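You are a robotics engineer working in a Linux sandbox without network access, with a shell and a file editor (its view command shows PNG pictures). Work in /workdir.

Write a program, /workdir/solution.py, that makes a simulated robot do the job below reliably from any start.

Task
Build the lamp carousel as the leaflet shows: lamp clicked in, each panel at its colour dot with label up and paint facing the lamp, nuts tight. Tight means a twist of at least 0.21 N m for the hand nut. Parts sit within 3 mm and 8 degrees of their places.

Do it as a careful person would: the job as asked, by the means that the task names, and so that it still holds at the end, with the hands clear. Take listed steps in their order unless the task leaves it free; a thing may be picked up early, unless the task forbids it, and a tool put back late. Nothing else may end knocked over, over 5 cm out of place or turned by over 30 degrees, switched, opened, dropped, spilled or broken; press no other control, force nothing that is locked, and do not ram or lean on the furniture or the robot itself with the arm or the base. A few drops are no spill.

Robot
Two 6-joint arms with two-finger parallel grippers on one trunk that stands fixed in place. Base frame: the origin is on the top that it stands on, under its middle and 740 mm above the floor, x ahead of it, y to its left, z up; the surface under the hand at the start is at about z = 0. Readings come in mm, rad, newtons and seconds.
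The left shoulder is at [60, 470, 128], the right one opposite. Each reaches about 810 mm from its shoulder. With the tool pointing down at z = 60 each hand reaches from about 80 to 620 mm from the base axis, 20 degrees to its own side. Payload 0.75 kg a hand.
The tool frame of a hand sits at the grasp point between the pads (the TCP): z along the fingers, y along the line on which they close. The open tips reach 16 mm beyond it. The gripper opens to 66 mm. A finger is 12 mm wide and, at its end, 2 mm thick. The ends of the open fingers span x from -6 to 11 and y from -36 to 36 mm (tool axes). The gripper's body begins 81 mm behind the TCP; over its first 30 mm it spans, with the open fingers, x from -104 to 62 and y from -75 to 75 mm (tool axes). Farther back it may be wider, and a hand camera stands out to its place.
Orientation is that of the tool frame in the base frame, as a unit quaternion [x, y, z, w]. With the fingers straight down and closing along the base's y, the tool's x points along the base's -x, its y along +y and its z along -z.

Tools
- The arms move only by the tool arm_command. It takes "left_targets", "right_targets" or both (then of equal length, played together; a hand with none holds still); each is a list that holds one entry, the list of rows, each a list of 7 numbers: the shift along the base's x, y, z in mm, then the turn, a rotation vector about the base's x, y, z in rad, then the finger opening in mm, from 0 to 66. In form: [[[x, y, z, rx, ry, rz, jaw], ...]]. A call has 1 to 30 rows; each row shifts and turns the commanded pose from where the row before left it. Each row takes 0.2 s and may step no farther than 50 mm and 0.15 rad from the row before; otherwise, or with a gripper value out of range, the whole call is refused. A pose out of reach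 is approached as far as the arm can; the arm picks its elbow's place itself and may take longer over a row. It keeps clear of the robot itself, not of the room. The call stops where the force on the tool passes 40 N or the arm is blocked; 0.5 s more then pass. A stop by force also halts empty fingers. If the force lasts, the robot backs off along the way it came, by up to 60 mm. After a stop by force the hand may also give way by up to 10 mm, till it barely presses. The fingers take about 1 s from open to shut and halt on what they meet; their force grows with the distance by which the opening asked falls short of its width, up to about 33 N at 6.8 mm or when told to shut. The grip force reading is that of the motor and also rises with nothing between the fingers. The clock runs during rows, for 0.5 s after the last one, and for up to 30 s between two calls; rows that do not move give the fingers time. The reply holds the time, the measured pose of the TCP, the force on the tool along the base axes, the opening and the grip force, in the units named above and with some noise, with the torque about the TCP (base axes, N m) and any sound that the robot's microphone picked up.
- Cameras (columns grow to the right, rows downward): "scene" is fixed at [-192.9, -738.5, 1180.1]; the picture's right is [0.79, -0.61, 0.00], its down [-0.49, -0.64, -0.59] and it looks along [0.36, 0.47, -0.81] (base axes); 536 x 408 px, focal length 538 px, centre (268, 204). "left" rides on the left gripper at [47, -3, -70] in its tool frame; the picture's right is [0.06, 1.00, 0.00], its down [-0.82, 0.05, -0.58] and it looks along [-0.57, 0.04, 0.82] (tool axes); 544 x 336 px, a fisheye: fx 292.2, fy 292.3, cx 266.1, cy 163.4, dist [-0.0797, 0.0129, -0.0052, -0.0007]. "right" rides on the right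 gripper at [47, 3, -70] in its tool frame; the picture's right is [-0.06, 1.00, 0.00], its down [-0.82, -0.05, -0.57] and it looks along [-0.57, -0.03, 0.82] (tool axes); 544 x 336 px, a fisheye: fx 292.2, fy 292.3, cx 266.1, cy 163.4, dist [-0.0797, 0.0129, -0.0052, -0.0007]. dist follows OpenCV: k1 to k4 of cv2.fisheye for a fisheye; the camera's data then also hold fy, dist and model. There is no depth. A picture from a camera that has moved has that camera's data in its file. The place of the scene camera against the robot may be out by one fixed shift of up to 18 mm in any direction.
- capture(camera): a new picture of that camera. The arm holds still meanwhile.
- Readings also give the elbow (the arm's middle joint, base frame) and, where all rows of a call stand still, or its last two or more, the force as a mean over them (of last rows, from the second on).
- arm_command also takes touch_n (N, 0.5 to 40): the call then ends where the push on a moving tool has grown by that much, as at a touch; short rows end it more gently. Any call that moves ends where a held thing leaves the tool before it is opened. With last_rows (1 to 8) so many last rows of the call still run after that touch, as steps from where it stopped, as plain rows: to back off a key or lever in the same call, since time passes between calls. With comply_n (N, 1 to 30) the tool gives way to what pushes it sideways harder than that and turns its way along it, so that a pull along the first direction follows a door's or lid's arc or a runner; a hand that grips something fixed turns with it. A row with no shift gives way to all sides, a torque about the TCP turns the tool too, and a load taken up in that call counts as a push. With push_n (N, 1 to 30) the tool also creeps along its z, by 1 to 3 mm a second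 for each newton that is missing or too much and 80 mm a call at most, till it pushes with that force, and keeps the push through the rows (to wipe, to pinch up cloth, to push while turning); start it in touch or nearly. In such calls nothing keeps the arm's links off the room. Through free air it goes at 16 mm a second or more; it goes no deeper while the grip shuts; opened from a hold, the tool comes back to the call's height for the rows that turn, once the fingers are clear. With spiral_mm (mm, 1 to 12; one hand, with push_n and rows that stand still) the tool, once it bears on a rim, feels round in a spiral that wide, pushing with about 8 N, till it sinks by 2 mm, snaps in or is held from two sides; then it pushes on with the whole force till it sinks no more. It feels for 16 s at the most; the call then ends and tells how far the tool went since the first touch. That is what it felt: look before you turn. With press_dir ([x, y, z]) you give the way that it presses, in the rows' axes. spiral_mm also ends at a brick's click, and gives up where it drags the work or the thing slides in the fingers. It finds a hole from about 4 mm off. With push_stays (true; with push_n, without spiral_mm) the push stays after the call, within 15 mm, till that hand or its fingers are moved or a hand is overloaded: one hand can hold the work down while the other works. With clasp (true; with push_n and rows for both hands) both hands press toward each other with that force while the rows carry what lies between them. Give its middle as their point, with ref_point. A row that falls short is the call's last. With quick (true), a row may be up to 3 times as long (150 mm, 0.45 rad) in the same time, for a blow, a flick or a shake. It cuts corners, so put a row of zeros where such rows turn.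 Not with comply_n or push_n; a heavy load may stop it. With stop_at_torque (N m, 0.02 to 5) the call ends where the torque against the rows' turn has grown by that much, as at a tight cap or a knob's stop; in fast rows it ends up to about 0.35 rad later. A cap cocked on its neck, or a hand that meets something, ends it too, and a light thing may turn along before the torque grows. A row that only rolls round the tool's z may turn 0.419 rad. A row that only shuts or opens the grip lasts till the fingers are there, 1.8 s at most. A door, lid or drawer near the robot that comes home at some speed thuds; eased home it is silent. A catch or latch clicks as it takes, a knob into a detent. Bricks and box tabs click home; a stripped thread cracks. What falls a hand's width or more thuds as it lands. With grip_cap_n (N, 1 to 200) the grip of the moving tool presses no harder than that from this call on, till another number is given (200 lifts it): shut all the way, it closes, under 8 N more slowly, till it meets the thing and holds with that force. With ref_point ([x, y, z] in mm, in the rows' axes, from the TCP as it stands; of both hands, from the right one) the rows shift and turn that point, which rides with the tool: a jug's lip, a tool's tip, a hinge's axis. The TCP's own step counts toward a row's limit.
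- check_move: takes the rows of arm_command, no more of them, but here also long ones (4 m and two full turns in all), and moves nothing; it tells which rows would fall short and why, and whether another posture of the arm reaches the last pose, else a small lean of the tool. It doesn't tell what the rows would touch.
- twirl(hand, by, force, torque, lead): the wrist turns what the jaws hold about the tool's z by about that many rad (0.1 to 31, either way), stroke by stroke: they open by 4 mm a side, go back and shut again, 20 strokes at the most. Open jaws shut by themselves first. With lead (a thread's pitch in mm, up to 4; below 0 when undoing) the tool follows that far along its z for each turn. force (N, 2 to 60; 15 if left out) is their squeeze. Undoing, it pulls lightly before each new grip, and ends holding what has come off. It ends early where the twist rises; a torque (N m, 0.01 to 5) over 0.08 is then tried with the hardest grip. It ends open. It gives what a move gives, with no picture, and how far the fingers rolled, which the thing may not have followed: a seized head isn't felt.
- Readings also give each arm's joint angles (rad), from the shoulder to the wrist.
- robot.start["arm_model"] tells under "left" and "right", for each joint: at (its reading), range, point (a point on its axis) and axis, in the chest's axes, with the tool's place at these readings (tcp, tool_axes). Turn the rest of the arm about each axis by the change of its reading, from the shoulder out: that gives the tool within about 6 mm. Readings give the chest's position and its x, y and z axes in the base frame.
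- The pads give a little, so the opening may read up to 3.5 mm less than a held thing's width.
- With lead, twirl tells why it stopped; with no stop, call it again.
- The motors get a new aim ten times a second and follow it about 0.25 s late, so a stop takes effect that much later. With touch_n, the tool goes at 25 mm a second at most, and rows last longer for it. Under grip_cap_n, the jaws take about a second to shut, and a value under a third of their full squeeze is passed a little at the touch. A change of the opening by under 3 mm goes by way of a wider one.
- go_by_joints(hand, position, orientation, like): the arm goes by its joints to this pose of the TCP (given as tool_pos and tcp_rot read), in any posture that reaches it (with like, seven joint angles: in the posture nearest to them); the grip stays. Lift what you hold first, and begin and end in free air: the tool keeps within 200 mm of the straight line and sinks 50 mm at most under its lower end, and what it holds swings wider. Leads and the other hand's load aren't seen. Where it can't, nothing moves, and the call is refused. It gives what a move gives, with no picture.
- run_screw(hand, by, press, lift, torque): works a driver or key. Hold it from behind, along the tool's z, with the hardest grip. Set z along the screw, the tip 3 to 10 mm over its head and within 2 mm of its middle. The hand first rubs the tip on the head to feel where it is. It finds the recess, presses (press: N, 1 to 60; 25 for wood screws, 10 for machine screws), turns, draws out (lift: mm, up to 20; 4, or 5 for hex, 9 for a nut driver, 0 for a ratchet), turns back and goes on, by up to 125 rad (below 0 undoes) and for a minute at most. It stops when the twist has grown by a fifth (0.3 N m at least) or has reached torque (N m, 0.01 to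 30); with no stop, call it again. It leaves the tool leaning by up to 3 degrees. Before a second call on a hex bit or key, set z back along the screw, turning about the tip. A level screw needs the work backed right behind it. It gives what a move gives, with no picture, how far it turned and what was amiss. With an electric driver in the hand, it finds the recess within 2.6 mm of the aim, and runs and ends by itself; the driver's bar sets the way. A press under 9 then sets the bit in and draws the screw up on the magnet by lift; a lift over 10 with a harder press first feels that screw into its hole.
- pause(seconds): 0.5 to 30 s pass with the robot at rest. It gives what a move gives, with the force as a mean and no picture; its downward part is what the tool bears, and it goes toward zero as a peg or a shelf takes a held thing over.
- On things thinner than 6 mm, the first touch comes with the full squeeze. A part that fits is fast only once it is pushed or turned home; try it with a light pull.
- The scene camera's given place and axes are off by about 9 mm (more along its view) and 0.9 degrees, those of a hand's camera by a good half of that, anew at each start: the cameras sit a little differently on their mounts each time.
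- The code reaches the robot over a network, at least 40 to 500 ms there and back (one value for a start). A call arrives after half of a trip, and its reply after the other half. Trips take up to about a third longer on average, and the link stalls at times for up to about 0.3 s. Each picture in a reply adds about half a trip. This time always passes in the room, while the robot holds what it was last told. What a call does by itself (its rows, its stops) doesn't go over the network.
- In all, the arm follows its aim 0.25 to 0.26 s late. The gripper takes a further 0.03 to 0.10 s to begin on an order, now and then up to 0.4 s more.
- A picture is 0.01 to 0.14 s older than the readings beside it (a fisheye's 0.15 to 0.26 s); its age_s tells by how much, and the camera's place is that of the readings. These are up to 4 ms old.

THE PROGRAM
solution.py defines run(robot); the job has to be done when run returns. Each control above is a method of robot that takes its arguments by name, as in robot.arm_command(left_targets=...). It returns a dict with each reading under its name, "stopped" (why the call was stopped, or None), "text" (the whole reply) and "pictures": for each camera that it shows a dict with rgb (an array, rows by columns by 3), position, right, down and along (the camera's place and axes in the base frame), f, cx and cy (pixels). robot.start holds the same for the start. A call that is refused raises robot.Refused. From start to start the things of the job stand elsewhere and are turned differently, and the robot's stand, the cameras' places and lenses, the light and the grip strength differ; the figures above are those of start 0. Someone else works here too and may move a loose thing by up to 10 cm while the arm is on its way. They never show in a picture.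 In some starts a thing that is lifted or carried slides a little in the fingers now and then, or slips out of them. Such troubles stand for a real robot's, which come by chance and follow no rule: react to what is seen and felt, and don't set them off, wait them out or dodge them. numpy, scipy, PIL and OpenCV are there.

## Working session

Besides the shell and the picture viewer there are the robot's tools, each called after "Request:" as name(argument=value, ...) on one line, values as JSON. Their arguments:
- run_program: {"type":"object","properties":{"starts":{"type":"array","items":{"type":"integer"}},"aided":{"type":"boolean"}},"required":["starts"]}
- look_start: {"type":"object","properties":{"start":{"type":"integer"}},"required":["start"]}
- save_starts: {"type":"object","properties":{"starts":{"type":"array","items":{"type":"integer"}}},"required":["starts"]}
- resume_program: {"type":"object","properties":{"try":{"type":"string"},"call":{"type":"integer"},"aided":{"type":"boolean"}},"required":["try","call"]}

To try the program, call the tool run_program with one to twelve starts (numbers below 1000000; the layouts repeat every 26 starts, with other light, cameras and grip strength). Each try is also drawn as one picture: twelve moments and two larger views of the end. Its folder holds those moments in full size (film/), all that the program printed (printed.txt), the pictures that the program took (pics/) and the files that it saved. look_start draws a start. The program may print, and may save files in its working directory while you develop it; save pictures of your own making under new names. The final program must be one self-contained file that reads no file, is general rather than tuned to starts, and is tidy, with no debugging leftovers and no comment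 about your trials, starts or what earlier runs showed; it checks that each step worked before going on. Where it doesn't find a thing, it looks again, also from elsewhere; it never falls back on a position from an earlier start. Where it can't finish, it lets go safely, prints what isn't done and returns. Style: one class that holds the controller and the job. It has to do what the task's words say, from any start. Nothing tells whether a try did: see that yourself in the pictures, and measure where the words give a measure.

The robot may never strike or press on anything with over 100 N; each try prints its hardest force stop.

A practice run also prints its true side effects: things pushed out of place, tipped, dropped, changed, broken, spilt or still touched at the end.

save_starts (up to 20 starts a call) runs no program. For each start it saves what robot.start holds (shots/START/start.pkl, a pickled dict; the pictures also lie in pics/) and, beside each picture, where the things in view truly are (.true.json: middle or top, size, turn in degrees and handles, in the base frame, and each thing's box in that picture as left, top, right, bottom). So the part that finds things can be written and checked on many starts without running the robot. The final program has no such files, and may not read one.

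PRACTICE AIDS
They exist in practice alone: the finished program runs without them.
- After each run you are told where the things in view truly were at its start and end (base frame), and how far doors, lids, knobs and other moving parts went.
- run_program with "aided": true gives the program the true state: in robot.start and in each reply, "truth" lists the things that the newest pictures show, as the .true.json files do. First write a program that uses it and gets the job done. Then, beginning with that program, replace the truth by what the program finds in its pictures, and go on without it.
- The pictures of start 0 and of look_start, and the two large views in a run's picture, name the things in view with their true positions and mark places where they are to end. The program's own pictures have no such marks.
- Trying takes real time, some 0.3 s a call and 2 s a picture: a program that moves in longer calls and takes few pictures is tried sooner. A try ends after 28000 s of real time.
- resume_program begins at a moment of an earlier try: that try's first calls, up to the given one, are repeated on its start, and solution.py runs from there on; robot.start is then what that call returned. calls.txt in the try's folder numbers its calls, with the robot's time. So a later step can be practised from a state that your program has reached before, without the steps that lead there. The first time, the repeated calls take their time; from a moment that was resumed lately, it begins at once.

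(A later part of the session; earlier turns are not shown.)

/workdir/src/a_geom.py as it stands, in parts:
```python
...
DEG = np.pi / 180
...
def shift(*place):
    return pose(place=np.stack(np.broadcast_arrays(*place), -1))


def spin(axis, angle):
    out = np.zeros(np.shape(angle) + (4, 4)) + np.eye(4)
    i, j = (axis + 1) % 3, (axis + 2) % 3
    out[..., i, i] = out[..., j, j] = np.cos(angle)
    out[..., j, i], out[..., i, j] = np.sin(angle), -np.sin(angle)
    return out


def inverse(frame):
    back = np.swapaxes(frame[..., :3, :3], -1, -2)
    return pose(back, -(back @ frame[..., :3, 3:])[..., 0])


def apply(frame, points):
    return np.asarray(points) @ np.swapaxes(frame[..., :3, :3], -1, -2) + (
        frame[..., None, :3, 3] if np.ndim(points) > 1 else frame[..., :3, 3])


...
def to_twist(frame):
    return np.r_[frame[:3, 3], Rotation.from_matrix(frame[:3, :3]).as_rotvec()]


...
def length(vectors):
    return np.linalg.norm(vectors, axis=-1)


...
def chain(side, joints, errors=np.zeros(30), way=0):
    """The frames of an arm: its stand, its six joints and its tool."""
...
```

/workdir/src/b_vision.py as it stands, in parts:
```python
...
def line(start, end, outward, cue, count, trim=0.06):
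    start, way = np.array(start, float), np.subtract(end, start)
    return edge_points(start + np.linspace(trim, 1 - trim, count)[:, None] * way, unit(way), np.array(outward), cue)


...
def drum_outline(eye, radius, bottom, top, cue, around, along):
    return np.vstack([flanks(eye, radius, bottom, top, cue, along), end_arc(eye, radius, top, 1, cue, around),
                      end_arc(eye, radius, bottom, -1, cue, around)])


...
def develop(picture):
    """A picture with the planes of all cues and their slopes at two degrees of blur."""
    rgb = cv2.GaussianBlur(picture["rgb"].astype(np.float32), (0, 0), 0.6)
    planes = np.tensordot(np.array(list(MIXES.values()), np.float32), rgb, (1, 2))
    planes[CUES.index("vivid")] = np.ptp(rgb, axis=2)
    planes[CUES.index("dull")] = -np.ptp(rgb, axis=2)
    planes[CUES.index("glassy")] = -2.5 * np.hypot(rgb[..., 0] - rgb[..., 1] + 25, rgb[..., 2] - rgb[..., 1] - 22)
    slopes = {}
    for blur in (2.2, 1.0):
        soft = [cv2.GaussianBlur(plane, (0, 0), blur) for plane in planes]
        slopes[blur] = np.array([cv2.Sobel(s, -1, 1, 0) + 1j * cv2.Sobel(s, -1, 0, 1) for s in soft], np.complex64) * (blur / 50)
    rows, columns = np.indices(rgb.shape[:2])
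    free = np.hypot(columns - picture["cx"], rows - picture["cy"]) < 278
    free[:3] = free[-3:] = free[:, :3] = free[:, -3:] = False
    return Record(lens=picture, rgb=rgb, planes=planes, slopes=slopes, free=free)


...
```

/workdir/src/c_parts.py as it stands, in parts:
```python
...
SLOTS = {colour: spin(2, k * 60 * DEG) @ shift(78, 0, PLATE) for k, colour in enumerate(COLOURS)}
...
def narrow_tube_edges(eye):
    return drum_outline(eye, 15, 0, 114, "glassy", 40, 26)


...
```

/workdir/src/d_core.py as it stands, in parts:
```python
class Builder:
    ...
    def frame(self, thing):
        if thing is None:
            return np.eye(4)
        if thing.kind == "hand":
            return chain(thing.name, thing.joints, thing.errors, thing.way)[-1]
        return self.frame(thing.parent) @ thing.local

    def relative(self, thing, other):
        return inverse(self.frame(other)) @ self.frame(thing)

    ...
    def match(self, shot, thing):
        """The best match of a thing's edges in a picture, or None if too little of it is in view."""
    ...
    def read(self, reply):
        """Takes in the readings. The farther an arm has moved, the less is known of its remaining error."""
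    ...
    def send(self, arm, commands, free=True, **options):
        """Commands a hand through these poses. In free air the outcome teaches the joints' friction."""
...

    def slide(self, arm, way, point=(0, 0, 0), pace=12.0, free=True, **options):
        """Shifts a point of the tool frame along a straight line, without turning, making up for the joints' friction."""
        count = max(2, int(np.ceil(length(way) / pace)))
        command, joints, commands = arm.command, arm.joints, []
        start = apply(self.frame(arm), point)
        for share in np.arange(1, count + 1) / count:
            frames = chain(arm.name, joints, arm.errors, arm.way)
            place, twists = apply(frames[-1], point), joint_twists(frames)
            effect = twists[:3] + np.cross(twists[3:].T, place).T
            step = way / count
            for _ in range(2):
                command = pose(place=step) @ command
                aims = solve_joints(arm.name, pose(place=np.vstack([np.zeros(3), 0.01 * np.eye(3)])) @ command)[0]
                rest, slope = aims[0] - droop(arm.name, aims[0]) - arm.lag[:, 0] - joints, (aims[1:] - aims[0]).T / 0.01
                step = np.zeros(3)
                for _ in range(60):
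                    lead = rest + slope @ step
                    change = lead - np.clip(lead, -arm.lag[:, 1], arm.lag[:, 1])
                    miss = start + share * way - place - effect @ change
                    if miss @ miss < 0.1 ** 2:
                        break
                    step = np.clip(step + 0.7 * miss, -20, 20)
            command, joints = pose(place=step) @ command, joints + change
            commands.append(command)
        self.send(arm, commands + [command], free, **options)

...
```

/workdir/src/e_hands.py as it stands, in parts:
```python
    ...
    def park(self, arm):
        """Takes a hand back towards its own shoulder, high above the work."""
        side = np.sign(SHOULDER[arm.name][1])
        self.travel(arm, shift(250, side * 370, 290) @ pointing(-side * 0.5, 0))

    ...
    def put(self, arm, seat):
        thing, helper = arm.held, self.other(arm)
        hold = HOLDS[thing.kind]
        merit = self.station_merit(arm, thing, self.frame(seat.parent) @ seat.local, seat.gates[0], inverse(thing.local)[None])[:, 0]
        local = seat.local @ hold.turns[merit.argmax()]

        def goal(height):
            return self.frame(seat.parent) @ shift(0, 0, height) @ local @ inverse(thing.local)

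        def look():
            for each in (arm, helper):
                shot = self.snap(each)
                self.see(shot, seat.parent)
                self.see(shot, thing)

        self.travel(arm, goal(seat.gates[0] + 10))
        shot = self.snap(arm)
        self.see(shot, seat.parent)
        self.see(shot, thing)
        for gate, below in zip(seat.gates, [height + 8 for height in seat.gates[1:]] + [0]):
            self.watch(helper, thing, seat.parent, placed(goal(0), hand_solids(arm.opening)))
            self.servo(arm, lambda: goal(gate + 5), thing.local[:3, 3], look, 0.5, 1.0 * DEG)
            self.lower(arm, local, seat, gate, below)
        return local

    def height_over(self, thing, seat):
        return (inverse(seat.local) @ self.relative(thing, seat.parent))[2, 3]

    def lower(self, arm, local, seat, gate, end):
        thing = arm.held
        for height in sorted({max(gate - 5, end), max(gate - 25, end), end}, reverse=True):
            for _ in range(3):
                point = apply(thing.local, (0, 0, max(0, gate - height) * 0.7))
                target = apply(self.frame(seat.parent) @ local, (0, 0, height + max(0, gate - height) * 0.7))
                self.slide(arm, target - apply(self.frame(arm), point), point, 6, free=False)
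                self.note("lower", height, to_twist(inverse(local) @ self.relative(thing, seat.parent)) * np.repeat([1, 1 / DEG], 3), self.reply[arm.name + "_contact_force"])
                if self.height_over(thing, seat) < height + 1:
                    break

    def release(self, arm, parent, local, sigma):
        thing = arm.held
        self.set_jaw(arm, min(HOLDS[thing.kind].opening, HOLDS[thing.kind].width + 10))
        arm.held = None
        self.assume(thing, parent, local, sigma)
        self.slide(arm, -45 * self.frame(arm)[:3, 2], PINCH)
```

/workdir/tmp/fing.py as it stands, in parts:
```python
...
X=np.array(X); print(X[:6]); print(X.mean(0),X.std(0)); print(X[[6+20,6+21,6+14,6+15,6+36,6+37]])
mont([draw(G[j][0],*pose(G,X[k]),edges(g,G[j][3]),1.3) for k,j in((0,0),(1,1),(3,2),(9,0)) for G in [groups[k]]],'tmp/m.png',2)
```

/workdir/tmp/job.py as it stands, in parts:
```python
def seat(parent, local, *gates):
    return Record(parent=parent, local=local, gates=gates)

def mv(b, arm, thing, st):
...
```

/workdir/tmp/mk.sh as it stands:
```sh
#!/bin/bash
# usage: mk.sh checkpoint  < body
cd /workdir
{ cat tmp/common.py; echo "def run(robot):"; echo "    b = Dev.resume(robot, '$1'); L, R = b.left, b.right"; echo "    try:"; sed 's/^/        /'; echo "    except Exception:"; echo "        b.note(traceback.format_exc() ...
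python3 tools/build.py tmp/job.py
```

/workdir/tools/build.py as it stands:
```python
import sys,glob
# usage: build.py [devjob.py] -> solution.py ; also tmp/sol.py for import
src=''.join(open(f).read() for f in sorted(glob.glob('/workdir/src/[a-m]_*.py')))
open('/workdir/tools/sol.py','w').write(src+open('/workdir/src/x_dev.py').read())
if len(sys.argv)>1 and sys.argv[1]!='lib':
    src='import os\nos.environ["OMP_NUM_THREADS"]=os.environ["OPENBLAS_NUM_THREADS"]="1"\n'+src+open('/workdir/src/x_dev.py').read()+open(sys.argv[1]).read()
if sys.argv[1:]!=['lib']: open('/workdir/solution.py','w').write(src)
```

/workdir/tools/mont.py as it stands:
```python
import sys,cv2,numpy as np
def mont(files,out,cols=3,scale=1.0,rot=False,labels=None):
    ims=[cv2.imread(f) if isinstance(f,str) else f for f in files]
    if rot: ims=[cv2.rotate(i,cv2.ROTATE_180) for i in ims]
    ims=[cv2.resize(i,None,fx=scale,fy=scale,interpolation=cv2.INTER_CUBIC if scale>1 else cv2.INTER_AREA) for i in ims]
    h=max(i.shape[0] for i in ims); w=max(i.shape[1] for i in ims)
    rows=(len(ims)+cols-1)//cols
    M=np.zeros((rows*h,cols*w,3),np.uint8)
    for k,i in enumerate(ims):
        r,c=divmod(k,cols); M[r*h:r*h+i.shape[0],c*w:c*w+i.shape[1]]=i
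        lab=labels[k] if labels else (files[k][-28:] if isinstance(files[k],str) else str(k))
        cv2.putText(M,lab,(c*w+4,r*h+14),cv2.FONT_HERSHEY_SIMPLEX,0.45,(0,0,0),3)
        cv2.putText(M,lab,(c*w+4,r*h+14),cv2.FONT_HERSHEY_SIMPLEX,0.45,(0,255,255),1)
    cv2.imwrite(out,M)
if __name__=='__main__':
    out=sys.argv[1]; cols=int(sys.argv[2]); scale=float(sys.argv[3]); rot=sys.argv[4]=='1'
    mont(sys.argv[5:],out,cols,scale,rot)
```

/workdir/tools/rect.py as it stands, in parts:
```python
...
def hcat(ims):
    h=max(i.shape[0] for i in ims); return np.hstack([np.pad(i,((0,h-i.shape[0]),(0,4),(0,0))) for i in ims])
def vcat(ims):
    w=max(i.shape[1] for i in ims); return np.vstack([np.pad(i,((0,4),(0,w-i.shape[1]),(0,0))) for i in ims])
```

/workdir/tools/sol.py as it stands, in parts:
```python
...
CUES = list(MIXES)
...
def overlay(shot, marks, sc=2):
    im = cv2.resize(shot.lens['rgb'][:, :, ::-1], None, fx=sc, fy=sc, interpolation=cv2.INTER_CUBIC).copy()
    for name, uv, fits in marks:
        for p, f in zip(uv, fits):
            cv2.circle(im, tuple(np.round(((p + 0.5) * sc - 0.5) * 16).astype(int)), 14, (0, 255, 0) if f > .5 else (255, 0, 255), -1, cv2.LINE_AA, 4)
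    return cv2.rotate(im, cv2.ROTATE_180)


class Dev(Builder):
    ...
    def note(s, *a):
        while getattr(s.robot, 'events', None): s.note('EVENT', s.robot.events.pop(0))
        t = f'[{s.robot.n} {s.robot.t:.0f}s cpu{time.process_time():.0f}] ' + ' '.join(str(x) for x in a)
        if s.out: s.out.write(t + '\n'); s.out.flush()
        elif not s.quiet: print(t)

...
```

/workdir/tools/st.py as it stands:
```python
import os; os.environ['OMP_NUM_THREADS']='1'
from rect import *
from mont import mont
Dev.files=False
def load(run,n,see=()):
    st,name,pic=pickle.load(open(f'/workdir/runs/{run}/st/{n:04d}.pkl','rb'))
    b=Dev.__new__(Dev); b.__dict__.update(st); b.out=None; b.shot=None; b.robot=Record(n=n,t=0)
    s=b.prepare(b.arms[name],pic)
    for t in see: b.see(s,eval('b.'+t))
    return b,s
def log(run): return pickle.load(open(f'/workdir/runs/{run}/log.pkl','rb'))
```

```bash
cd /workdir && cat > tmp/a.py <<'E'
import sys; sys.path.insert(0,'tools')
from st import *
Dev.quiet=True; r=[]
for n in (60,73,74,97,98):
    b,s=load('014_start10',n,['base']); f=b.match(s,b.narrow)
    uv=s.marks[-1][1]; o=overlay(s,s.marks[-1:],4); c=(np.array([544,336])*4-uv.mean(0)*4).astype(int)
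    p=s.planes[CUES.index('glassy')]; g=cv2.rotate(cv2.resize(np.clip((p+140)*1.8,0,255).astype(np.uint8),None,fx=4,fy=4),cv2.ROTATE_180)
    w=(slice(max(0,c[1]-300),c[1]+300),slice(c[0]-180,c[0]+180))
    r.append(vcat([o[w],cv2.cvtColor(g[w],8)]))
cv2.imwrite('tmp/m.png',hcat(r))
E
python3 tmp/a.py
```

```text
(no output)
```

View /workdir/tmp/m.png

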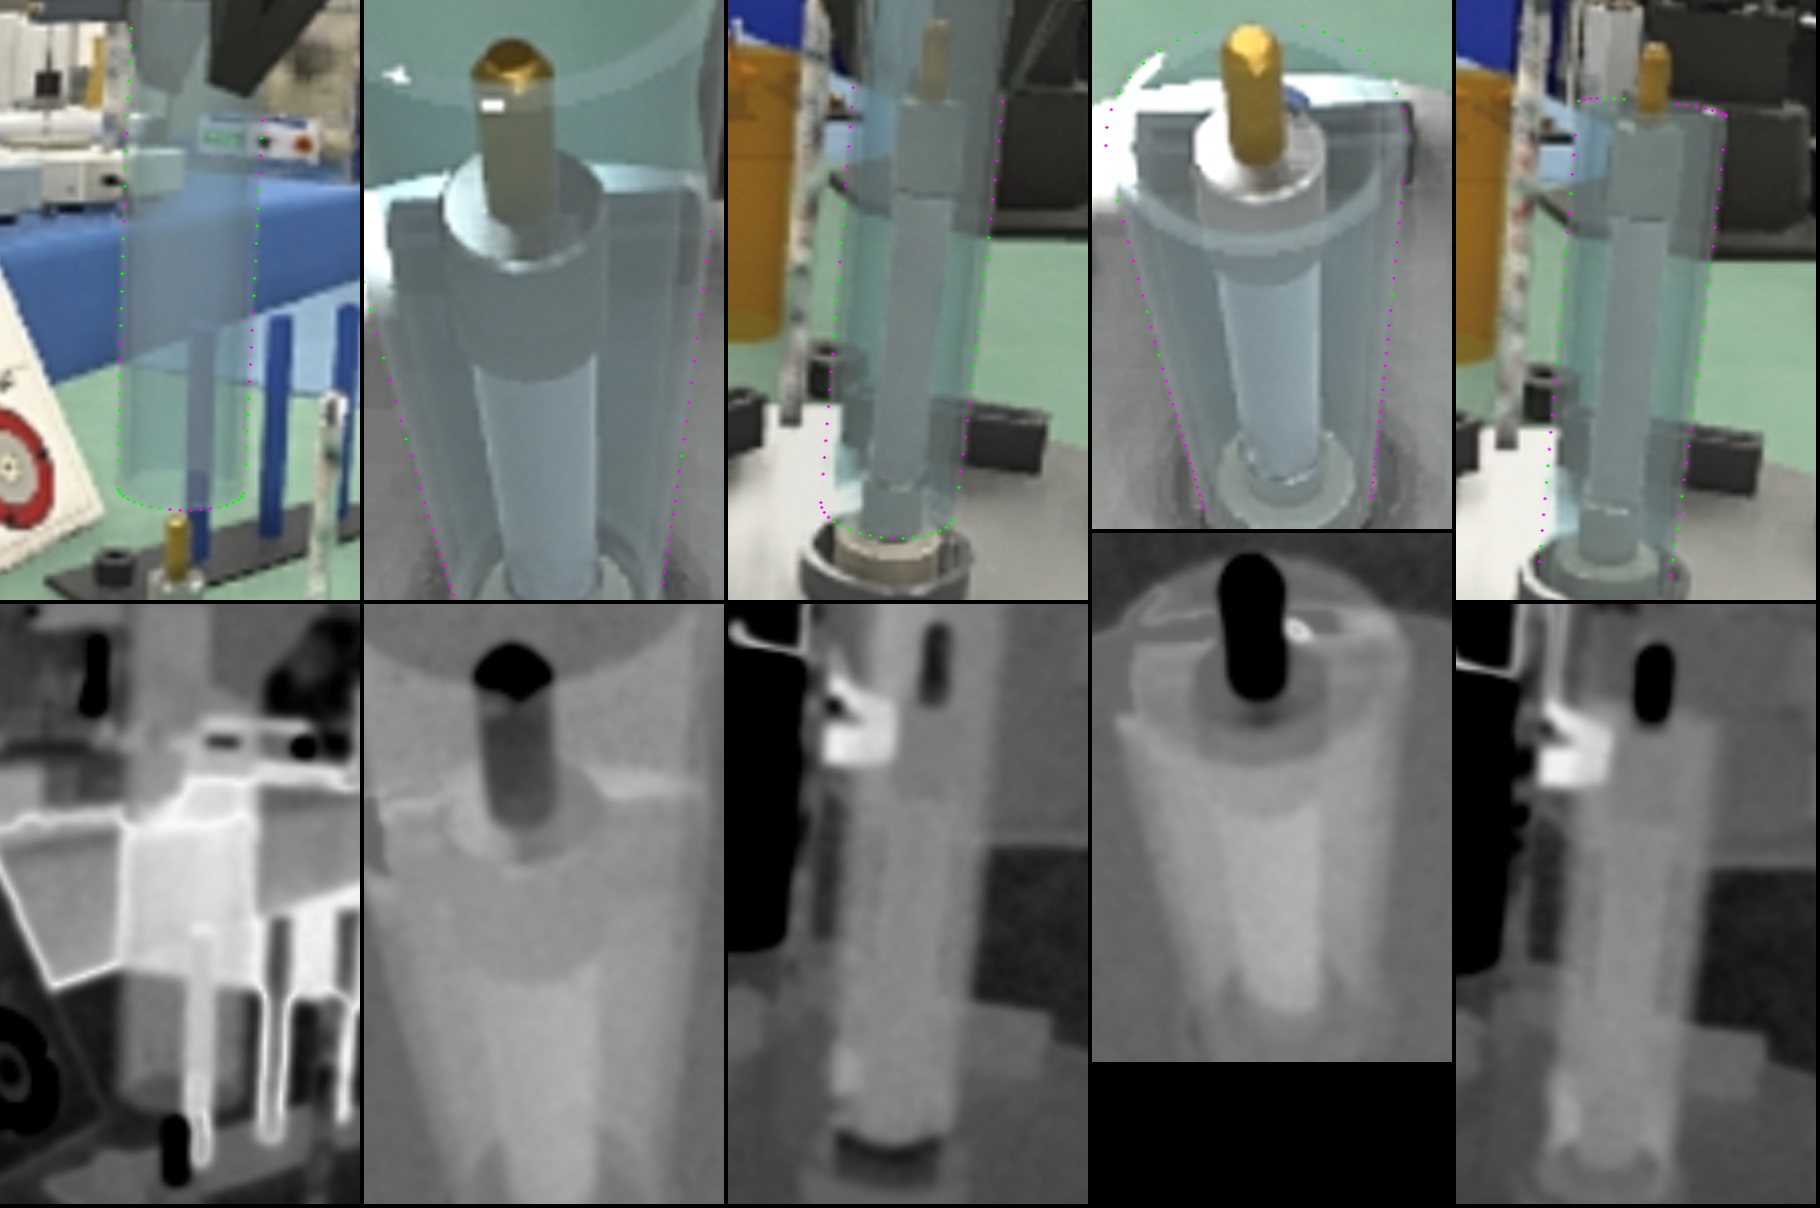

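```bash
cd /workdir && python3 - <<'E'
s=open('src/b_vision.py').read()
s=s.replace('-2.5 * np.hypot','-6 * np.hypot')
open('src/b_vision.py','w').write(s)
s=open('src/c_parts.py').read()
s=s.replace('drum_outline(eye, 15, 0, 114, "glassy"','drum_outline(eye, 14.7, 0, 114, "glassy"')
open('src/c_parts.py','w').write(s)
s=open('src/d_core.py').read()
a=s.index('    def slide(self'); b=s.index('            frames = chain(arm.name, joints, arm.errors, arm.way)\n            place')
s=s[:a]+'''    def slide(self, arm, way, point=(0, 0, 0), pace=12.0, free=True):
        """Shifts a point of the tool frame along a straight line."""
        count = max(2, int(np.ceil(length(way) / pace)))
        self.trace(arm, np.outer(np.arange(1, count + 1) / count, way), point, free)

    def trace(self, arm, offsets, point, free):
        """Leads a point of the tool frame through these offsets, without turning, making up for the joints' friction."""
        command, joints, commands = arm.command, arm.joints, []
        for target in apply(self.frame(arm), point) + offsets:
'''+s[b:]
s=s.replace('''            step = way / count
''','''            step = target - place
''').replace('miss = start + share * way - place','miss = target - place').replace('self.send(arm, commands + [command], free, **options)','self.send(arm, commands + [command], free)')
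open('src/d_core.py','w').write(s)
s=open('src/e_hands.py').read()
a=s.index('    def lower(self'); b=s.index('    def release(self')
s=s[:a]+'''    def lower(self, arm, local, seat, gate, end):
        """Lets a part down past a gate, feeling round for the opening where it catches. Tells whether it got down."""
        thing = arm.held
        for height in sorted({max(level, end) for level in (gate + 1.5, gate - 4, gate - 15, gate - 50, end + 6, end) if level < gate + 2}, reverse=True):
            lever = 0.7 * max(0, gate - height) * Z
            point, asked = apply(thing.local, lever), height
            for attempt in range(4):
                way = apply(self.frame(seat.parent) @ local, lever + asked * Z) - apply(self.frame(arm), point)
                if attempt < 2:
                    self.slide(arm, way, point, 6, free=False)
                else:
                    turn = np.linspace(0, 4 * np.pi, 20)
                    self.trace(arm, way * (1, 1, 0) + spin(2, turn)[:, :3, 0] * (attempt * np.sin(turn / 4))[:, None] * 0.8 - 2 * Z, point, False)
                self.note("lower", height, attempt, to_twist(inverse(local) @ self.relative(thing, seat.parent)) * np.repeat([1, 1 / DEG], 3), self.reply[arm.name + "_contact_force"])
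                now = self.height_over(thing, seat)
                if now < height + 1.8:
                    break
                asked = max(height, now - 2.5)
            else:
                return False
        return True

'''+s[b:]
s=s.replace('''            self.lower(arm, local, seat, gate, below)
''','''            if not self.lower(arm, local, seat, gate, below):
                self.note("NOT DOWN")
''')
open('src/e_hands.py','w').write(s)
E
tmp/mk.sh 014_start10/ck_narrow.pkl <<'E'
mv(b, R, b.wide, seat(b.base, shift(0, 0, 16), 126, 8))
mv(b, R, b.lid, seat(b.base, shift(0, 0, 123), 19))
b.park(R)
mv(b, L, b.panels['blue'], seat(b.base, SLOTS['blue'], 16))
mv(b, L, b.panels['yellow'], seat(b.base, SLOTS['yellow'], 16))
E
```

```text
(no output)
```

Request:
resume_program(try="014_start10", call=98, aided=true)

```text
start 10: the program ran to its end; ended at 376 s after 152 calls; force stops 0; side effects: none; picture: runs/015_start10/film.png
truly, at the start (base frame, mm): carousel base middle [285.0, 0.0, 77.0], turned -90.0 degrees; red exposure panel middle [210.0, 282.0, 68.0], turned -68.0 degrees; yellow exposure panel middle [116.0, 311.0, 68.0], turned -68.0 degrees; blue exposure panel middle [162.0, 196.0, 68.0], turned -68.0 degrees; orange exposure panel middle [233.0, 225.0, 68.0], turned -68.0 degrees; green exposure panel middle [143.0, 255.0, 68.0], turned -68.0 degrees; purple exposure panel middle [186.0, 339.0, 68.0], turned -68.0 degrees; narrow filter tube middle [458.0, -107.0, 57.0], turned -32.0 degrees; wide filter tube middle [278.0, -231.0, 57.0], turned 157.0 degrees; filter lid middle [297.0, -370.0, 9.0], turned -53.0 degrees; spacer tube middle [423.0, -257.0, 67.0], turned -111.0 degrees; spacer tube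 middle [404.0, -306.0, 67.0], turned -111.0 degrees; spacer tube middle [386.0, -354.0, 67.0], turned -111.0 degrees; top ring middle [435.0, 285.0, 17.0], turned -89.0 degrees; xenon lamp middle [441.0, -208.0, 69.0], turned -111.0 degrees; hand nut middle [257.0, -155.0, 8.0], turned -57.0 degrees
truly, at the end (base frame, mm): carousel base middle [285.0, 0.0, 77.0], turned -90.0 degrees; red exposure panel middle [210.0, 282.0, 68.0], turned -68.0 degrees; yellow exposure panel middle [116.0, 311.0, 68.0], turned -68.0 degrees; blue exposure panel middle [324.0, 68.0, 76.0], turned -30.0 degrees; orange exposure panel middle [233.0, 225.0, 68.0], turned -68.0 degrees; green exposure panel middle [143.0, 255.0, 68.0], turned -68.0 degrees; purple exposure panel middle [186.0, 339.0, 68.0], turned -68.0 degrees; wide filter tube middle [285.0, 0.0, 73.0], turned 167.0 degrees; filter lid middle [285.0, 1.0, 132.0], turned 0.0 degrees; spacer tube middle [423.0, -257.0, 67.0], turned -111.0 degrees; spacer tube middle [404.0, -306.0, 67.0], turned -111.0 degrees; spacer tube middle [386.0, -354.0, 67.0], turned -111.0 degrees; top ring middle [435.0, 285.0, 17.0], turned -89.0 degrees; hand nut middle [257.0, -155.0, 8.0], turned -57.0 degrees; hand nut middle [59.0, -189.0, 8.0], turned 146.0 degrees; hand nut middle [51.0, -286.0, 8.0], turned -123.0 degrees
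le "solution.py", line 1022, in look
    raise RuntimeError(f"the {thing.name} isn't where it was")
RuntimeError: the yellow panel isn't where it was
```

```bash
cd /workdir && cat runs/015_start10/dev.txt | grep -v 'sees base' | grep -v slide | cut -c1-150; python3 tools/mont.py tmp/m.png 4 0.42 0 $(ls runs/015_start10/ov/*.jpg | tail -28)
```

```text
[98 0s cpu1] ===  wide tube right merit 0.9229531842797545 lean 16.000000000000004
[99 159s cpu1] jaw r 66.0 -> 65.7 0.1
[100 163s cpu1] travel r [ 270. -241.  153.] q [ 0.79 -0.33  2.17  0.07  0.99 -0.1 ] miss [-0.8 -2.3 -7.4] [-0.1 -0.7 -0.1] 
[101 163s cpu1]   r sees wide tube n76 sh0.98 sur1.9 [ 0.3  0.4 -1.4] [ 0.1 -0.   0. ] sg [2.5 2.6 1.1] [0.2 0.2 0.3]
[107 170s cpu2]   r sees wide tube n77 sh0.94 sur0.6 [ 0.  -0.3  0.2] [ 0. -0.  0.] sg [0.6 0.7 0.5] [0.2 0.1 0.3]
[111 176s cpu2] jaw r 0.0 -> 45.1 17.4
[113 178s cpu2]   r sees wide tube n63 sh1.00 sur0.5 [0.1 0.3 0.1] [-0.1  0.  -0. ] sg [0.8 1.1 0.7] [0.5 0.4 0.5]
[114 182s cpu2] travel r [284.  -1. 262.] q [1.13 0.38 0.97 0.01 1.47 0.11] miss [-0.6  0.1  5.3] [0.  0.1 0.2] 
[115 182s cpu3]   r sees wide tube n63 sh0.99 sur0.5 [-0.1  0.  -0. ] [-0.1  0.   0. ] sg [0.2 0.2 0.2] [0.2 0.1 0.5]
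[116 186s cpu4] travel l [379. 104. 185.] q [-0.63  0.37  1.35 -0.62  1.38  1.52] miss [-1.6 -1.2  6. ] [ 0.6  0.6 -0.5] 
[117 186s cpu4]   r sees wide tube n63 sh1.00 sur0.3 [-0.1 -0.  -0. ] [-0.  0.  0.] sg [0.1 0.2 0.1] [0.1 0.1 0.5]
[118 186s cpu4]   l sees wide tube n85 sh0.61 sur6.6 [ 0.2 -0.1  0.9] [ 0.1  0.1 -0. ] sg [0.4 0.5 0.4] [0.2 0.2 0.5]
[124 194s cpu5]   r sees wide tube n63 sh0.98 sur0.3 [-0. -0. -0.] [-0.  0.  0.] sg [0.1 0.2 0.1] [0.1 0.1 0.5]
[125 194s cpu5]   l sees wide tube n85 sh0.67 sur2.3 [-0.   0.1  0.4] [0. 0. 0.] sg [0.3 0.3 0.3] [0.1 0.1 0.5]
[126 196s cpu5] lower 127.5 0 [  0.12  -0.21 125.81   0.62  -0.11  -0.17] [1.5, 4.4, 0.7]
[127 198s cpu5] lower 122 0 [  0.11  -0.57 120.18   0.69  -0.19  -0.22] [2.1, 4.0, 0.6]
[128 199s cpu5] lower 111 0 [  0.27   0.18 108.04   0.86  -0.16  -0.03] [2.1, 5.8, 1.0]
[129 201s cpu5] lower 76 0 [ 0.17  0.36 72.11  0.85 -0.15  0.1 ] [2.1, 5.2, -0.2]
[130 204s cpu5] lower 22 0 [ 0.87  1.77 19.29  0.17  0.    0.62] [0.8, 1.8, -0.6]
[131 205s cpu5] lower 16 0 [ 0.88  1.2  13.13 -0.15 -0.01  0.69] [-0.1, 1.4, 0.0]
[132 208s cpu6] travel l [354. 123. 115.] q [-0.57  0.29  1.8  -0.88  1.07  1.79] miss [ 5.9 -2.6  3.1] [ 0.3  1.2 -0.8] 
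[133 208s cpu6]   r sees wide tube n63 sh0.83 sur1.0 [ 0.   0.  -0.1] [-0. -0. -0.] sg [0.1 0.1 0.1] [0.1 0.1 0.5]
[134 208s cpu7]   l sees wide tube n85 sh0.84 sur8.3 [0.2 0.7 0.2] [-0.1  0.   0. ] sg [0.2 0.3 0.2] [0.2 0.1 0.5]
[140 216s cpu7]   r sees wide tube n63 sh0.83 sur1.2 [ 0.   0.  -0.1] [-0. -0. -0.] sg [0.1 0.1 0.1] [0.1 0.1 0.5]
[141 216s cpu8]   l sees wide tube n85 sh0.83 sur12.1 [0.2 0.7 0.4] [-0.1  0.   0. ] sg [0.2 0.2 0.2] [0.1 0.1 0.5]
[143 218s cpu8]   r sees wide tube n63 sh0.83 sur0.4 [ 0.   0.  -0.1] [-0. -0. -0.] sg [0.1 0.1 0.1] [0.1 0.1 0.5]
[144 218s cpu8]   l sees wide tube n85 sh0.82 sur4.5 [0.1 0.3 0.3] [-0.  0. -0.] sg [0.2 0.2 0.2] [0.1 0.1 0.5]
[145 221s cpu8] lower 9.5 0 [ 0.79  0.65  8.48 -0.02  0.11  0.7 ] [0.8, 2.4, -0.1]
[146 222s cpu8] lower 6 0 [ 0.67 -0.35  6.13 -0.33  0.1   0.73] [-0.4, 0.4, -0.7]
[147 223s cpu8] lower 4 0 [ 0.25 -0.89  5.1  -0.49  0.1   0.75] [0.4, 0.2, 1.2]
[148 225s cpu8] lower 0 0 [ 0.03 -0.83  0.06 -0.73  0.17  0.85] [0.2, -0.1, 3.1]
[149 225s cpu9]   r sees wide tube n60 sh0.85 sur0.1 [-0.  0. -0.] [0. 0. 0.] sg [0.1 0.1 0.1] [0.1 0.1 0.5]
[150 225s cpu9]   l sees wide tube n85 sh0.82 sur5.6 [0.1 0.4 0.3] [ 0.  0. -0.] sg [0.2 0.2 0.2] [0.1 0.1 0.5]
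[150 225s cpu9] seated [ 0.06 -0.73  0.04 -0.63  0.29  0.82]
[151 227s cpu9] jaw r 57.0 -> 56.9 0.0
[153 228s cpu9]   r sees wide tube n80 sh0.89 sur0.8 [ 0.1 -0.2 -0.8] [0.3 0.  0. ] sg [0.4 0.4 2. ] [0.6 1.2 0.6]
[154 228s cpu9]   l sees wide tube n75 sh0.80 sur8.4 [0.1 0.3 0.6] [-0.2  0.1 -0. ] sg [0.2 0.3 0.3] [0.2 0.1 0.6]
[154 228s cpu9] left [ 0.15 -0.02 -0.28  0.13  0.11 -0.02]
[154 228s cpu9] TRUE wide tube [([285.0, 1.0, 73.0], 166.0, 0)] est [284.    0.2  15.7]
[154 228s cpu9] CHECKPOINT wide
[154 228s cpu9] ===  lid right merit 0.3388887234063959 lean 8.000000000000018
[155 231s cpu9] jaw r 66.0 -> 65.9 0.0
[156 236s cpu10] travel r [ 294. -374.   67.] q [ 0.31 -0.27  2.43  0.15  0.87 -0.64] miss [ 1.  -0.1 -2.5] [-1.   0.5  0. ] 
[157 236s cpu10]   r sees lid n76 sh0.90 sur0.9 [ 0.5 -1.9 -0.4] [ 0.  -0.1 -0. ] sg [2.5 2.5 0.9] [0.2 0.2 0.3]
[165 247s cpu10] jaw r 0.0 -> 47.6 17.3
[167 248s cpu10]   r sees lid n58 sh0.76 sur1.1 [-0.   0.2 -0.5] [ 0.2 -0.2 -0. ] sg [0.4 0.8 0.8] [0.5 0.4 0.5]
[168 258s cpu12] travel r [284.   1. 174.] q [ 1.09  0.55  0.97  0.13  1.52 -0.7 ] miss [-5.1 -1.9  5.7] [ 0.4 -0.1  0.9] 
[169 258s cpu13]   r sees lid n58 sh0.39 sur12.6 [ 0.1 -0.4 -0.3] [ 0.1  0.1 -0. ] sg [0.2 0.2 0.2] [0.2 0.2 0.5]
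[169 258s cpu17] travel l [130. -32. 222.] q [-0.57  0.28  1.81 -0.88  1.07  1.79] miss [-137.6  155.7  209.8] [69.5 -9.6 87.7] NO WAY
[170 266s cpu17] travel l [228. 172. 213.] q [-0.9  -0.43  2.18 -0.4   0.78  0.66] miss [-3.7  0.8 -5.1] [ 0.6 -1.1  1. ] 
[171 266s cpu17]   r sees lid n58 sh0.24 sur10.6 [ 0.  -0.3 -0.3] [ 0.1  0.  -0. ] sg [0.2 0.2 0.2] [0.2 0.2 0.5]
[172 266s cpu18]   l sees lid n63 sh0.70 sur68.2 [-0.4  1.4 -2.4] [-0.1 -0.1  0.1] sg [0.4 0.5 0.3] [0.3 0.2 0.5]
[178 274s cpu18]   r sees lid n58 sh0.41 sur13.1 [ 0.2 -0.3 -0.3] [ 0.2  0.1 -0. ] sg [0.2 0.2 0.2] [0.2 0.2 0.5]
[179 274s cpu18]   l sees lid n63 sh0.65 sur55.3 [-0.3  1.3 -2.1] [0.2 0.  0. ] sg [0.4 0.4 0.3] [0.3 0.2 0.5]
[180 276s cpu18] lower 20.5 0 [-0.18 -0.19 20.5  -0.57  0.04 -0.59] [2.7, 5.5, 0.3]
[181 278s cpu18] lower 15 0 [-0.48 -0.92 14.51 -0.73  0.02 -0.54] [2.0, 6.1, 0.3]
[182 279s cpu18] lower 6 0 [-0.34 -0.91  4.96 -0.58  0.05 -0.46] [3.2, 6.4, -0.1]
[183 280s cpu18] lower 4 0 [-0.13 -0.6   4.15 -0.38 -0.25 -0.63] [2.3, 5.7, 1.7]
[184 281s cpu18] lower 0 0 [ 0.11 -0.03  3.87  0.22 -0.42 -0.53] [1.2, 3.1, 5.6]
[185 283s cpu18] lower 0 1 [-0.05 -0.17  3.76  0.31 -0.49 -0.53] [1.2, 1.8, 5.9]
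[186 288s cpu18] lower 0 2 [-0.91 -1.04  4.41 -0.31 -0.17 -0.45] [0.0, -0.2, -2.1]
[187 293s cpu18] lower 0 3 [-0.18 -0.45  3.79 -0.13 -0.31 -0.45] [3.4, 5.1, 2.2]
[187 293s cpu18] NOT DOWN
[188 293s cpu19]   r sees lid n58 sh0.31 sur18.9 [ 0.2 -0.4 -0.4] [ 0.2  0.1 -0. ] sg [0.2 0.2 0.2] [0.2 0.2 0.5]
[189 293s cpu19]   l sees lid n63 sh0.86 sur89.3 [-0.5  1.8 -2.4] [-0.1 -0.   0. ] sg [0.4 0.4 0.3] [0.3 0.2 0.5]
[189 293s cpu19] seated [-0.19 -0.4   3.42 -0.18 -0.45 -0.46]
[190 295s cpu19] jaw r 60.0 -> 59.4 0.0
[192 296s cpu19]   r sees lid n75 sh0.65 sur1.5 [-0.3 -0.4  0.3] [ 0.2 -0.3 -0. ] sg [0.5 0.5 2. ] [0.6 1.2 0.6]
[193 296s cpu19]   l sees lid n71 sh0.94 sur10.0 [ 0.2  0.3 -0.2] [-1.  -0.2  0. ] sg [0.3 0.3 0.3] [0.4 0.5 0.6]
[193 296s cpu19] left [-0.05 -0.13  0.12 -0.8  -0.45 -0.  ]
[193 296s cpu19] TRUE lid [([285.0, 1.0, 132.0], 0.0, 0)] est [284.3   0.1 123.1]
[193 296s cpu19] CHECKPOINT lid
[194 302s cpu19] travel r [ 250. -370.  290.] q [ 0.49 -0.48  1.81  0.02  1.77  0.01] miss [ 1.2 -1.4 -3.9] [ 1.  -1.  -0.4] 
[194 302s cpu19] ===  blue panel left merit 0.992045621397176 lean 7.016709298534876e-15
[195 303s cpu19] jaw l 23.0 -> 22.8 0.0
[196 306s cpu19] travel l [167. 185. 171.] q [-1.24 -0.17  1.95  0.04  1.32 -0.08] miss [-0.  -0.7 -0.5] [-0.3 -1.7  0.5] 
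[197 306s cpu19]   l sees panel rack n29 sh0.96 sur0.7 [1.  0.1 0.7] [ 0.  -0.   0.1] sg [3.5 3.3 0.9] [0.2 0.2 1. ]
[197 306s cpu20]   l sees blue panel n64 sh0.76 sur2.9 [ 0.7  0.3 -0.2] [-0.1 -2.  -0.5] sg [0.7 0.8 0.5] [0.6 1.7 0.9]
[198 308s cpu20] travel l [163. 184. 171.] q [-1.27 -0.15  1.93  0.07  1.34 -0.12] miss [-1.3 -1.2 -0.1] [ 0.1 -0.4 -0.2] 
[201 311s cpu20]   l sees panel rack n30 sh0.97 sur1.1 [-0.5 -0.1  0.4] [ 0.  -0.   0.1] sg [0.6 0.6 0.6] [0.2 0.2 0.2]
[201 311s cpu20]   l sees blue panel n72 sh0.73 sur5.0 [ 0.4 -1.1 -0.3] [-0.4 -0.1  0.1] sg [0.3 0.7 0.5] [0.4 0.1 0.2]
[208 320s cpu20] jaw l 0.0 -> 1.9 31.6
[210 322s cpu20]   l sees blue panel n70 sh0.83 sur4.9 [ 0.1 -0.1 -1.4] [ 0.3 -0.1  0.1] sg [0.8 1.2 0.8] [0.5 0.4 0.4]
[211 326s cpu20] travel l [333.  62. 162.] q [-1.    0.48  1.12  0.04  1.52 -0.52] miss [-0.4 -1.4  6.5] [-0.2 -0.3 -0.5] 
[212 326s cpu21]   l sees blue panel n70 sh0.89 sur6.5 [ 0.1  0.1 -0.1] [-0.1 -0.1  0.3] sg [0.2 0.2 0.3] [0.1 0.1 0.2]
[213 334s cpu23] travel r [194. -11.  85.] q [ 1.49  0.23  1.94 -0.87  0.66  1.53] miss [ 6.9 -3.4 -1.4] [-0.1 -0.2 -0.8] 
[214 334s cpu23]   l sees blue panel n70 sh0.87 sur1.7 [ 0.   0.  -0.1] [-0.  -0.1  0.1] sg [0.1 0.2 0.2] [0.1 0.1 0.1]
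[215 334s cpu24]   r sees blue panel n52 sh0.75 sur41.0 [-0.3 -1.4  0.7] [ 0.2 -0.2 -0.2] sg [0.2 0.3 0.4] [0.2 0.2 0.1]
[216 337s cpu24] travel l [334.  62. 157.] q [-1.    0.48  1.12  0.03  1.53 -0.5 ] miss [ 1.9 -1.3  0.8] [-0.3  0.3 -0. ] 
[222 344s cpu24]   l sees blue panel n70 sh0.85 sur1.0 [ 0.  -0.1 -0.1] [-0. -0. -0.] sg [0.1 0.2 0.2] [0.1 0.1 0.1]
[223 344s cpu24]   r sees blue panel n53 sh0.72 sur28.9 [-0.3 -1.2  0.5] [ 0.2 -0.2 -0.2] sg [0.2 0.3 0.4] [0.1 0.1 0.1]
[229 351s cpu24]   l sees blue panel n70 sh0.86 sur0.4 [-0.   0.1  0. ] [0.  0.  0.1] sg [0.1 0.1 0.2] [0.1 0.1 0.1]
[230 351s cpu25]   r sees blue panel n53 sh0.73 sur10.8 [-0.1 -0.6  0.2] [ 0.  -0.1 -0.1] sg [0.2 0.2 0.3] [0.1 0.1 0.1]
[231 353s cpu25] lower 17.5 0 [-0.92 -0.68 19.46  0.05 -0.22 -0.05] [2.9, -3.7, 1.5]
[232 355s cpu25] lower 17.5 1 [-0.1   0.01 17.97  0.18 -0.29 -0.08] [0.8, -1.9, -0.4]
[233 356s cpu25] lower 12 0 [ 0.33 -0.   11.62  0.16 -0.28 -0.04] [2.4, -3.9, 0.2]
[234 357s cpu25] lower 6 0 [ 0.54 -0.01  5.12  0.   -0.2   0.17] [4.0, -4.9, 0.2]
[235 359s cpu25] lower 1 0 [ 0.42 -0.35  0.04 -0.16 -0.11  0.21] [3.8, -4.4, 3.2]
[236 360s cpu25] lower 0 0 [ 0.39 -0.28  0.04 -0.16 -0.11  0.21] [4.6, -4.5, 2.3]
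[237 360s cpu25]   l sees blue panel n46 sh0.89 sur1.3 [ 0.   0.1 -0.1] [-0. -0.  0.] sg [0.1 0.1 0.2] [0.1 0.1 0.1]
[238 360s cpu25]   r sees blue panel n36 sh0.74 sur27.6 [-0.2 -1.  -0.5] [ 0.1  0.1 -0.1] sg [0.2 0.2 0.3] [0.1 0.1 0.1]
[238 360s cpu25] seated [ 0.7  -0.58 -0.5  -0.14  0.14 -0.06]
[239 362s cpu25] jaw l 13.0 -> 13.0 0.0
[241 364s cpu25]   l sees blue panel n72 sh0.92 sur1.5 [ 0.4  0.1 -1.1] [0.1 0.3 0.2] sg [0.4 0.4 2. ] [0.6 1.2 0.6]
[242 364s cpu26]   r sees blue panel n41 sh0.93 sur15.3 [-0. -1. -0.] [ 0.1 -0.2 -0.1] sg [0.2 0.4 0.7] [0.2 0.1 0.2]
[242 364s cpu26] left [ 0.38 -0.7  -1.12  0.12  0.17  0.04]
[242 364s cpu26] TRUE blue panel [([324.0, 68.0, 76.0], -30.0, 0)] est [324.4  67.7  14.9]
[242 364s cpu26] CHECKPOINT blue
[242 364s cpu26] ===  yellow panel left merit 0.9114639070680236 lean 16.000000000000004
[243 366s cpu26] jaw l 23.0 -> 22.7 0.0
[244 370s cpu26] travel l [115. 314. 169.] q [-1.29 -0.86  2.41  0.06  1.28 -0.12] miss [ -4.    1.6 -11.2] [ 0.2 -0.7  0.6] 
[245 370s cpu26]   l sees panel rack n36 sh0.97 sur4.2 [ 0.7  2.5 -0.5] [ 0.2 -0.1 -0.1] sg [1.2 1.3 1. ] [0.2 0.2 0.3]
[245 370s cpu26]   l sees yellow panel n48 sh0.84 sur8.7 [-2.1  0.  -0.2] [-0.2 -0.2 -0.2] sg [0.7 1.  0.6] [0.6 1.7 0.9]
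[250 376s cpu26]   l sees panel rack n41 sh0.95 sur2.4 [0.3 0.7 0.3] [ 0.1 -0.1 -0.2] sg [0.7 0.9 0.8] [0.2 0.2 0.2]
[250 376s cpu26]   l sees yellow panel n54 sh0.44 sur1.9 [ 0.   0.3 -0.2] [-0.  -0.  -0.2] sg [0.3 0.8 0.5] [0.4 0.2 0.2]
[250 376s cpu26] Traceback (most recent call last):
  File "solution.py", line 1246, in run
    mv(b, L, b.panels['yellow'], seat(b.base, SLOTS['yellow'], 16))
    ~~^^^^^^^^^^^^^^^^^^^^^^^^^^^^^^^^^^^^^^^^^^^^^^^^^^^^^^^^^^^^^
  File "solution.py", line 1228, in mv
    b.take(arm, thing, grip)
    ~~~~~~^^^^^^^^^^^^^^^^^^
  File "solution.py", line 1024, in take
    self.servo(arm, lambda: self.frame(thing) @ grip @ shift(0, 0, -45), PINCH, look, 1.5, 1.5 * DEG)
    ~~~~~~~~~~^^^^^^^^^^^^^^^^^^^^^^^^^^^^^^^^^^^^^^^^^^^^^^^^^^^^^^^^^^^^^^^^^^^^^^^^^^^^^^^^^^^^^^^
  File "solution.py", line 1002, in servo
    look()
    ~~~~^^
  File "solution.py", line 1022, in look
    raise RuntimeError(f"the {thing.name} isn't where it was")
RuntimeError: the yellow panel isn't where it was
```

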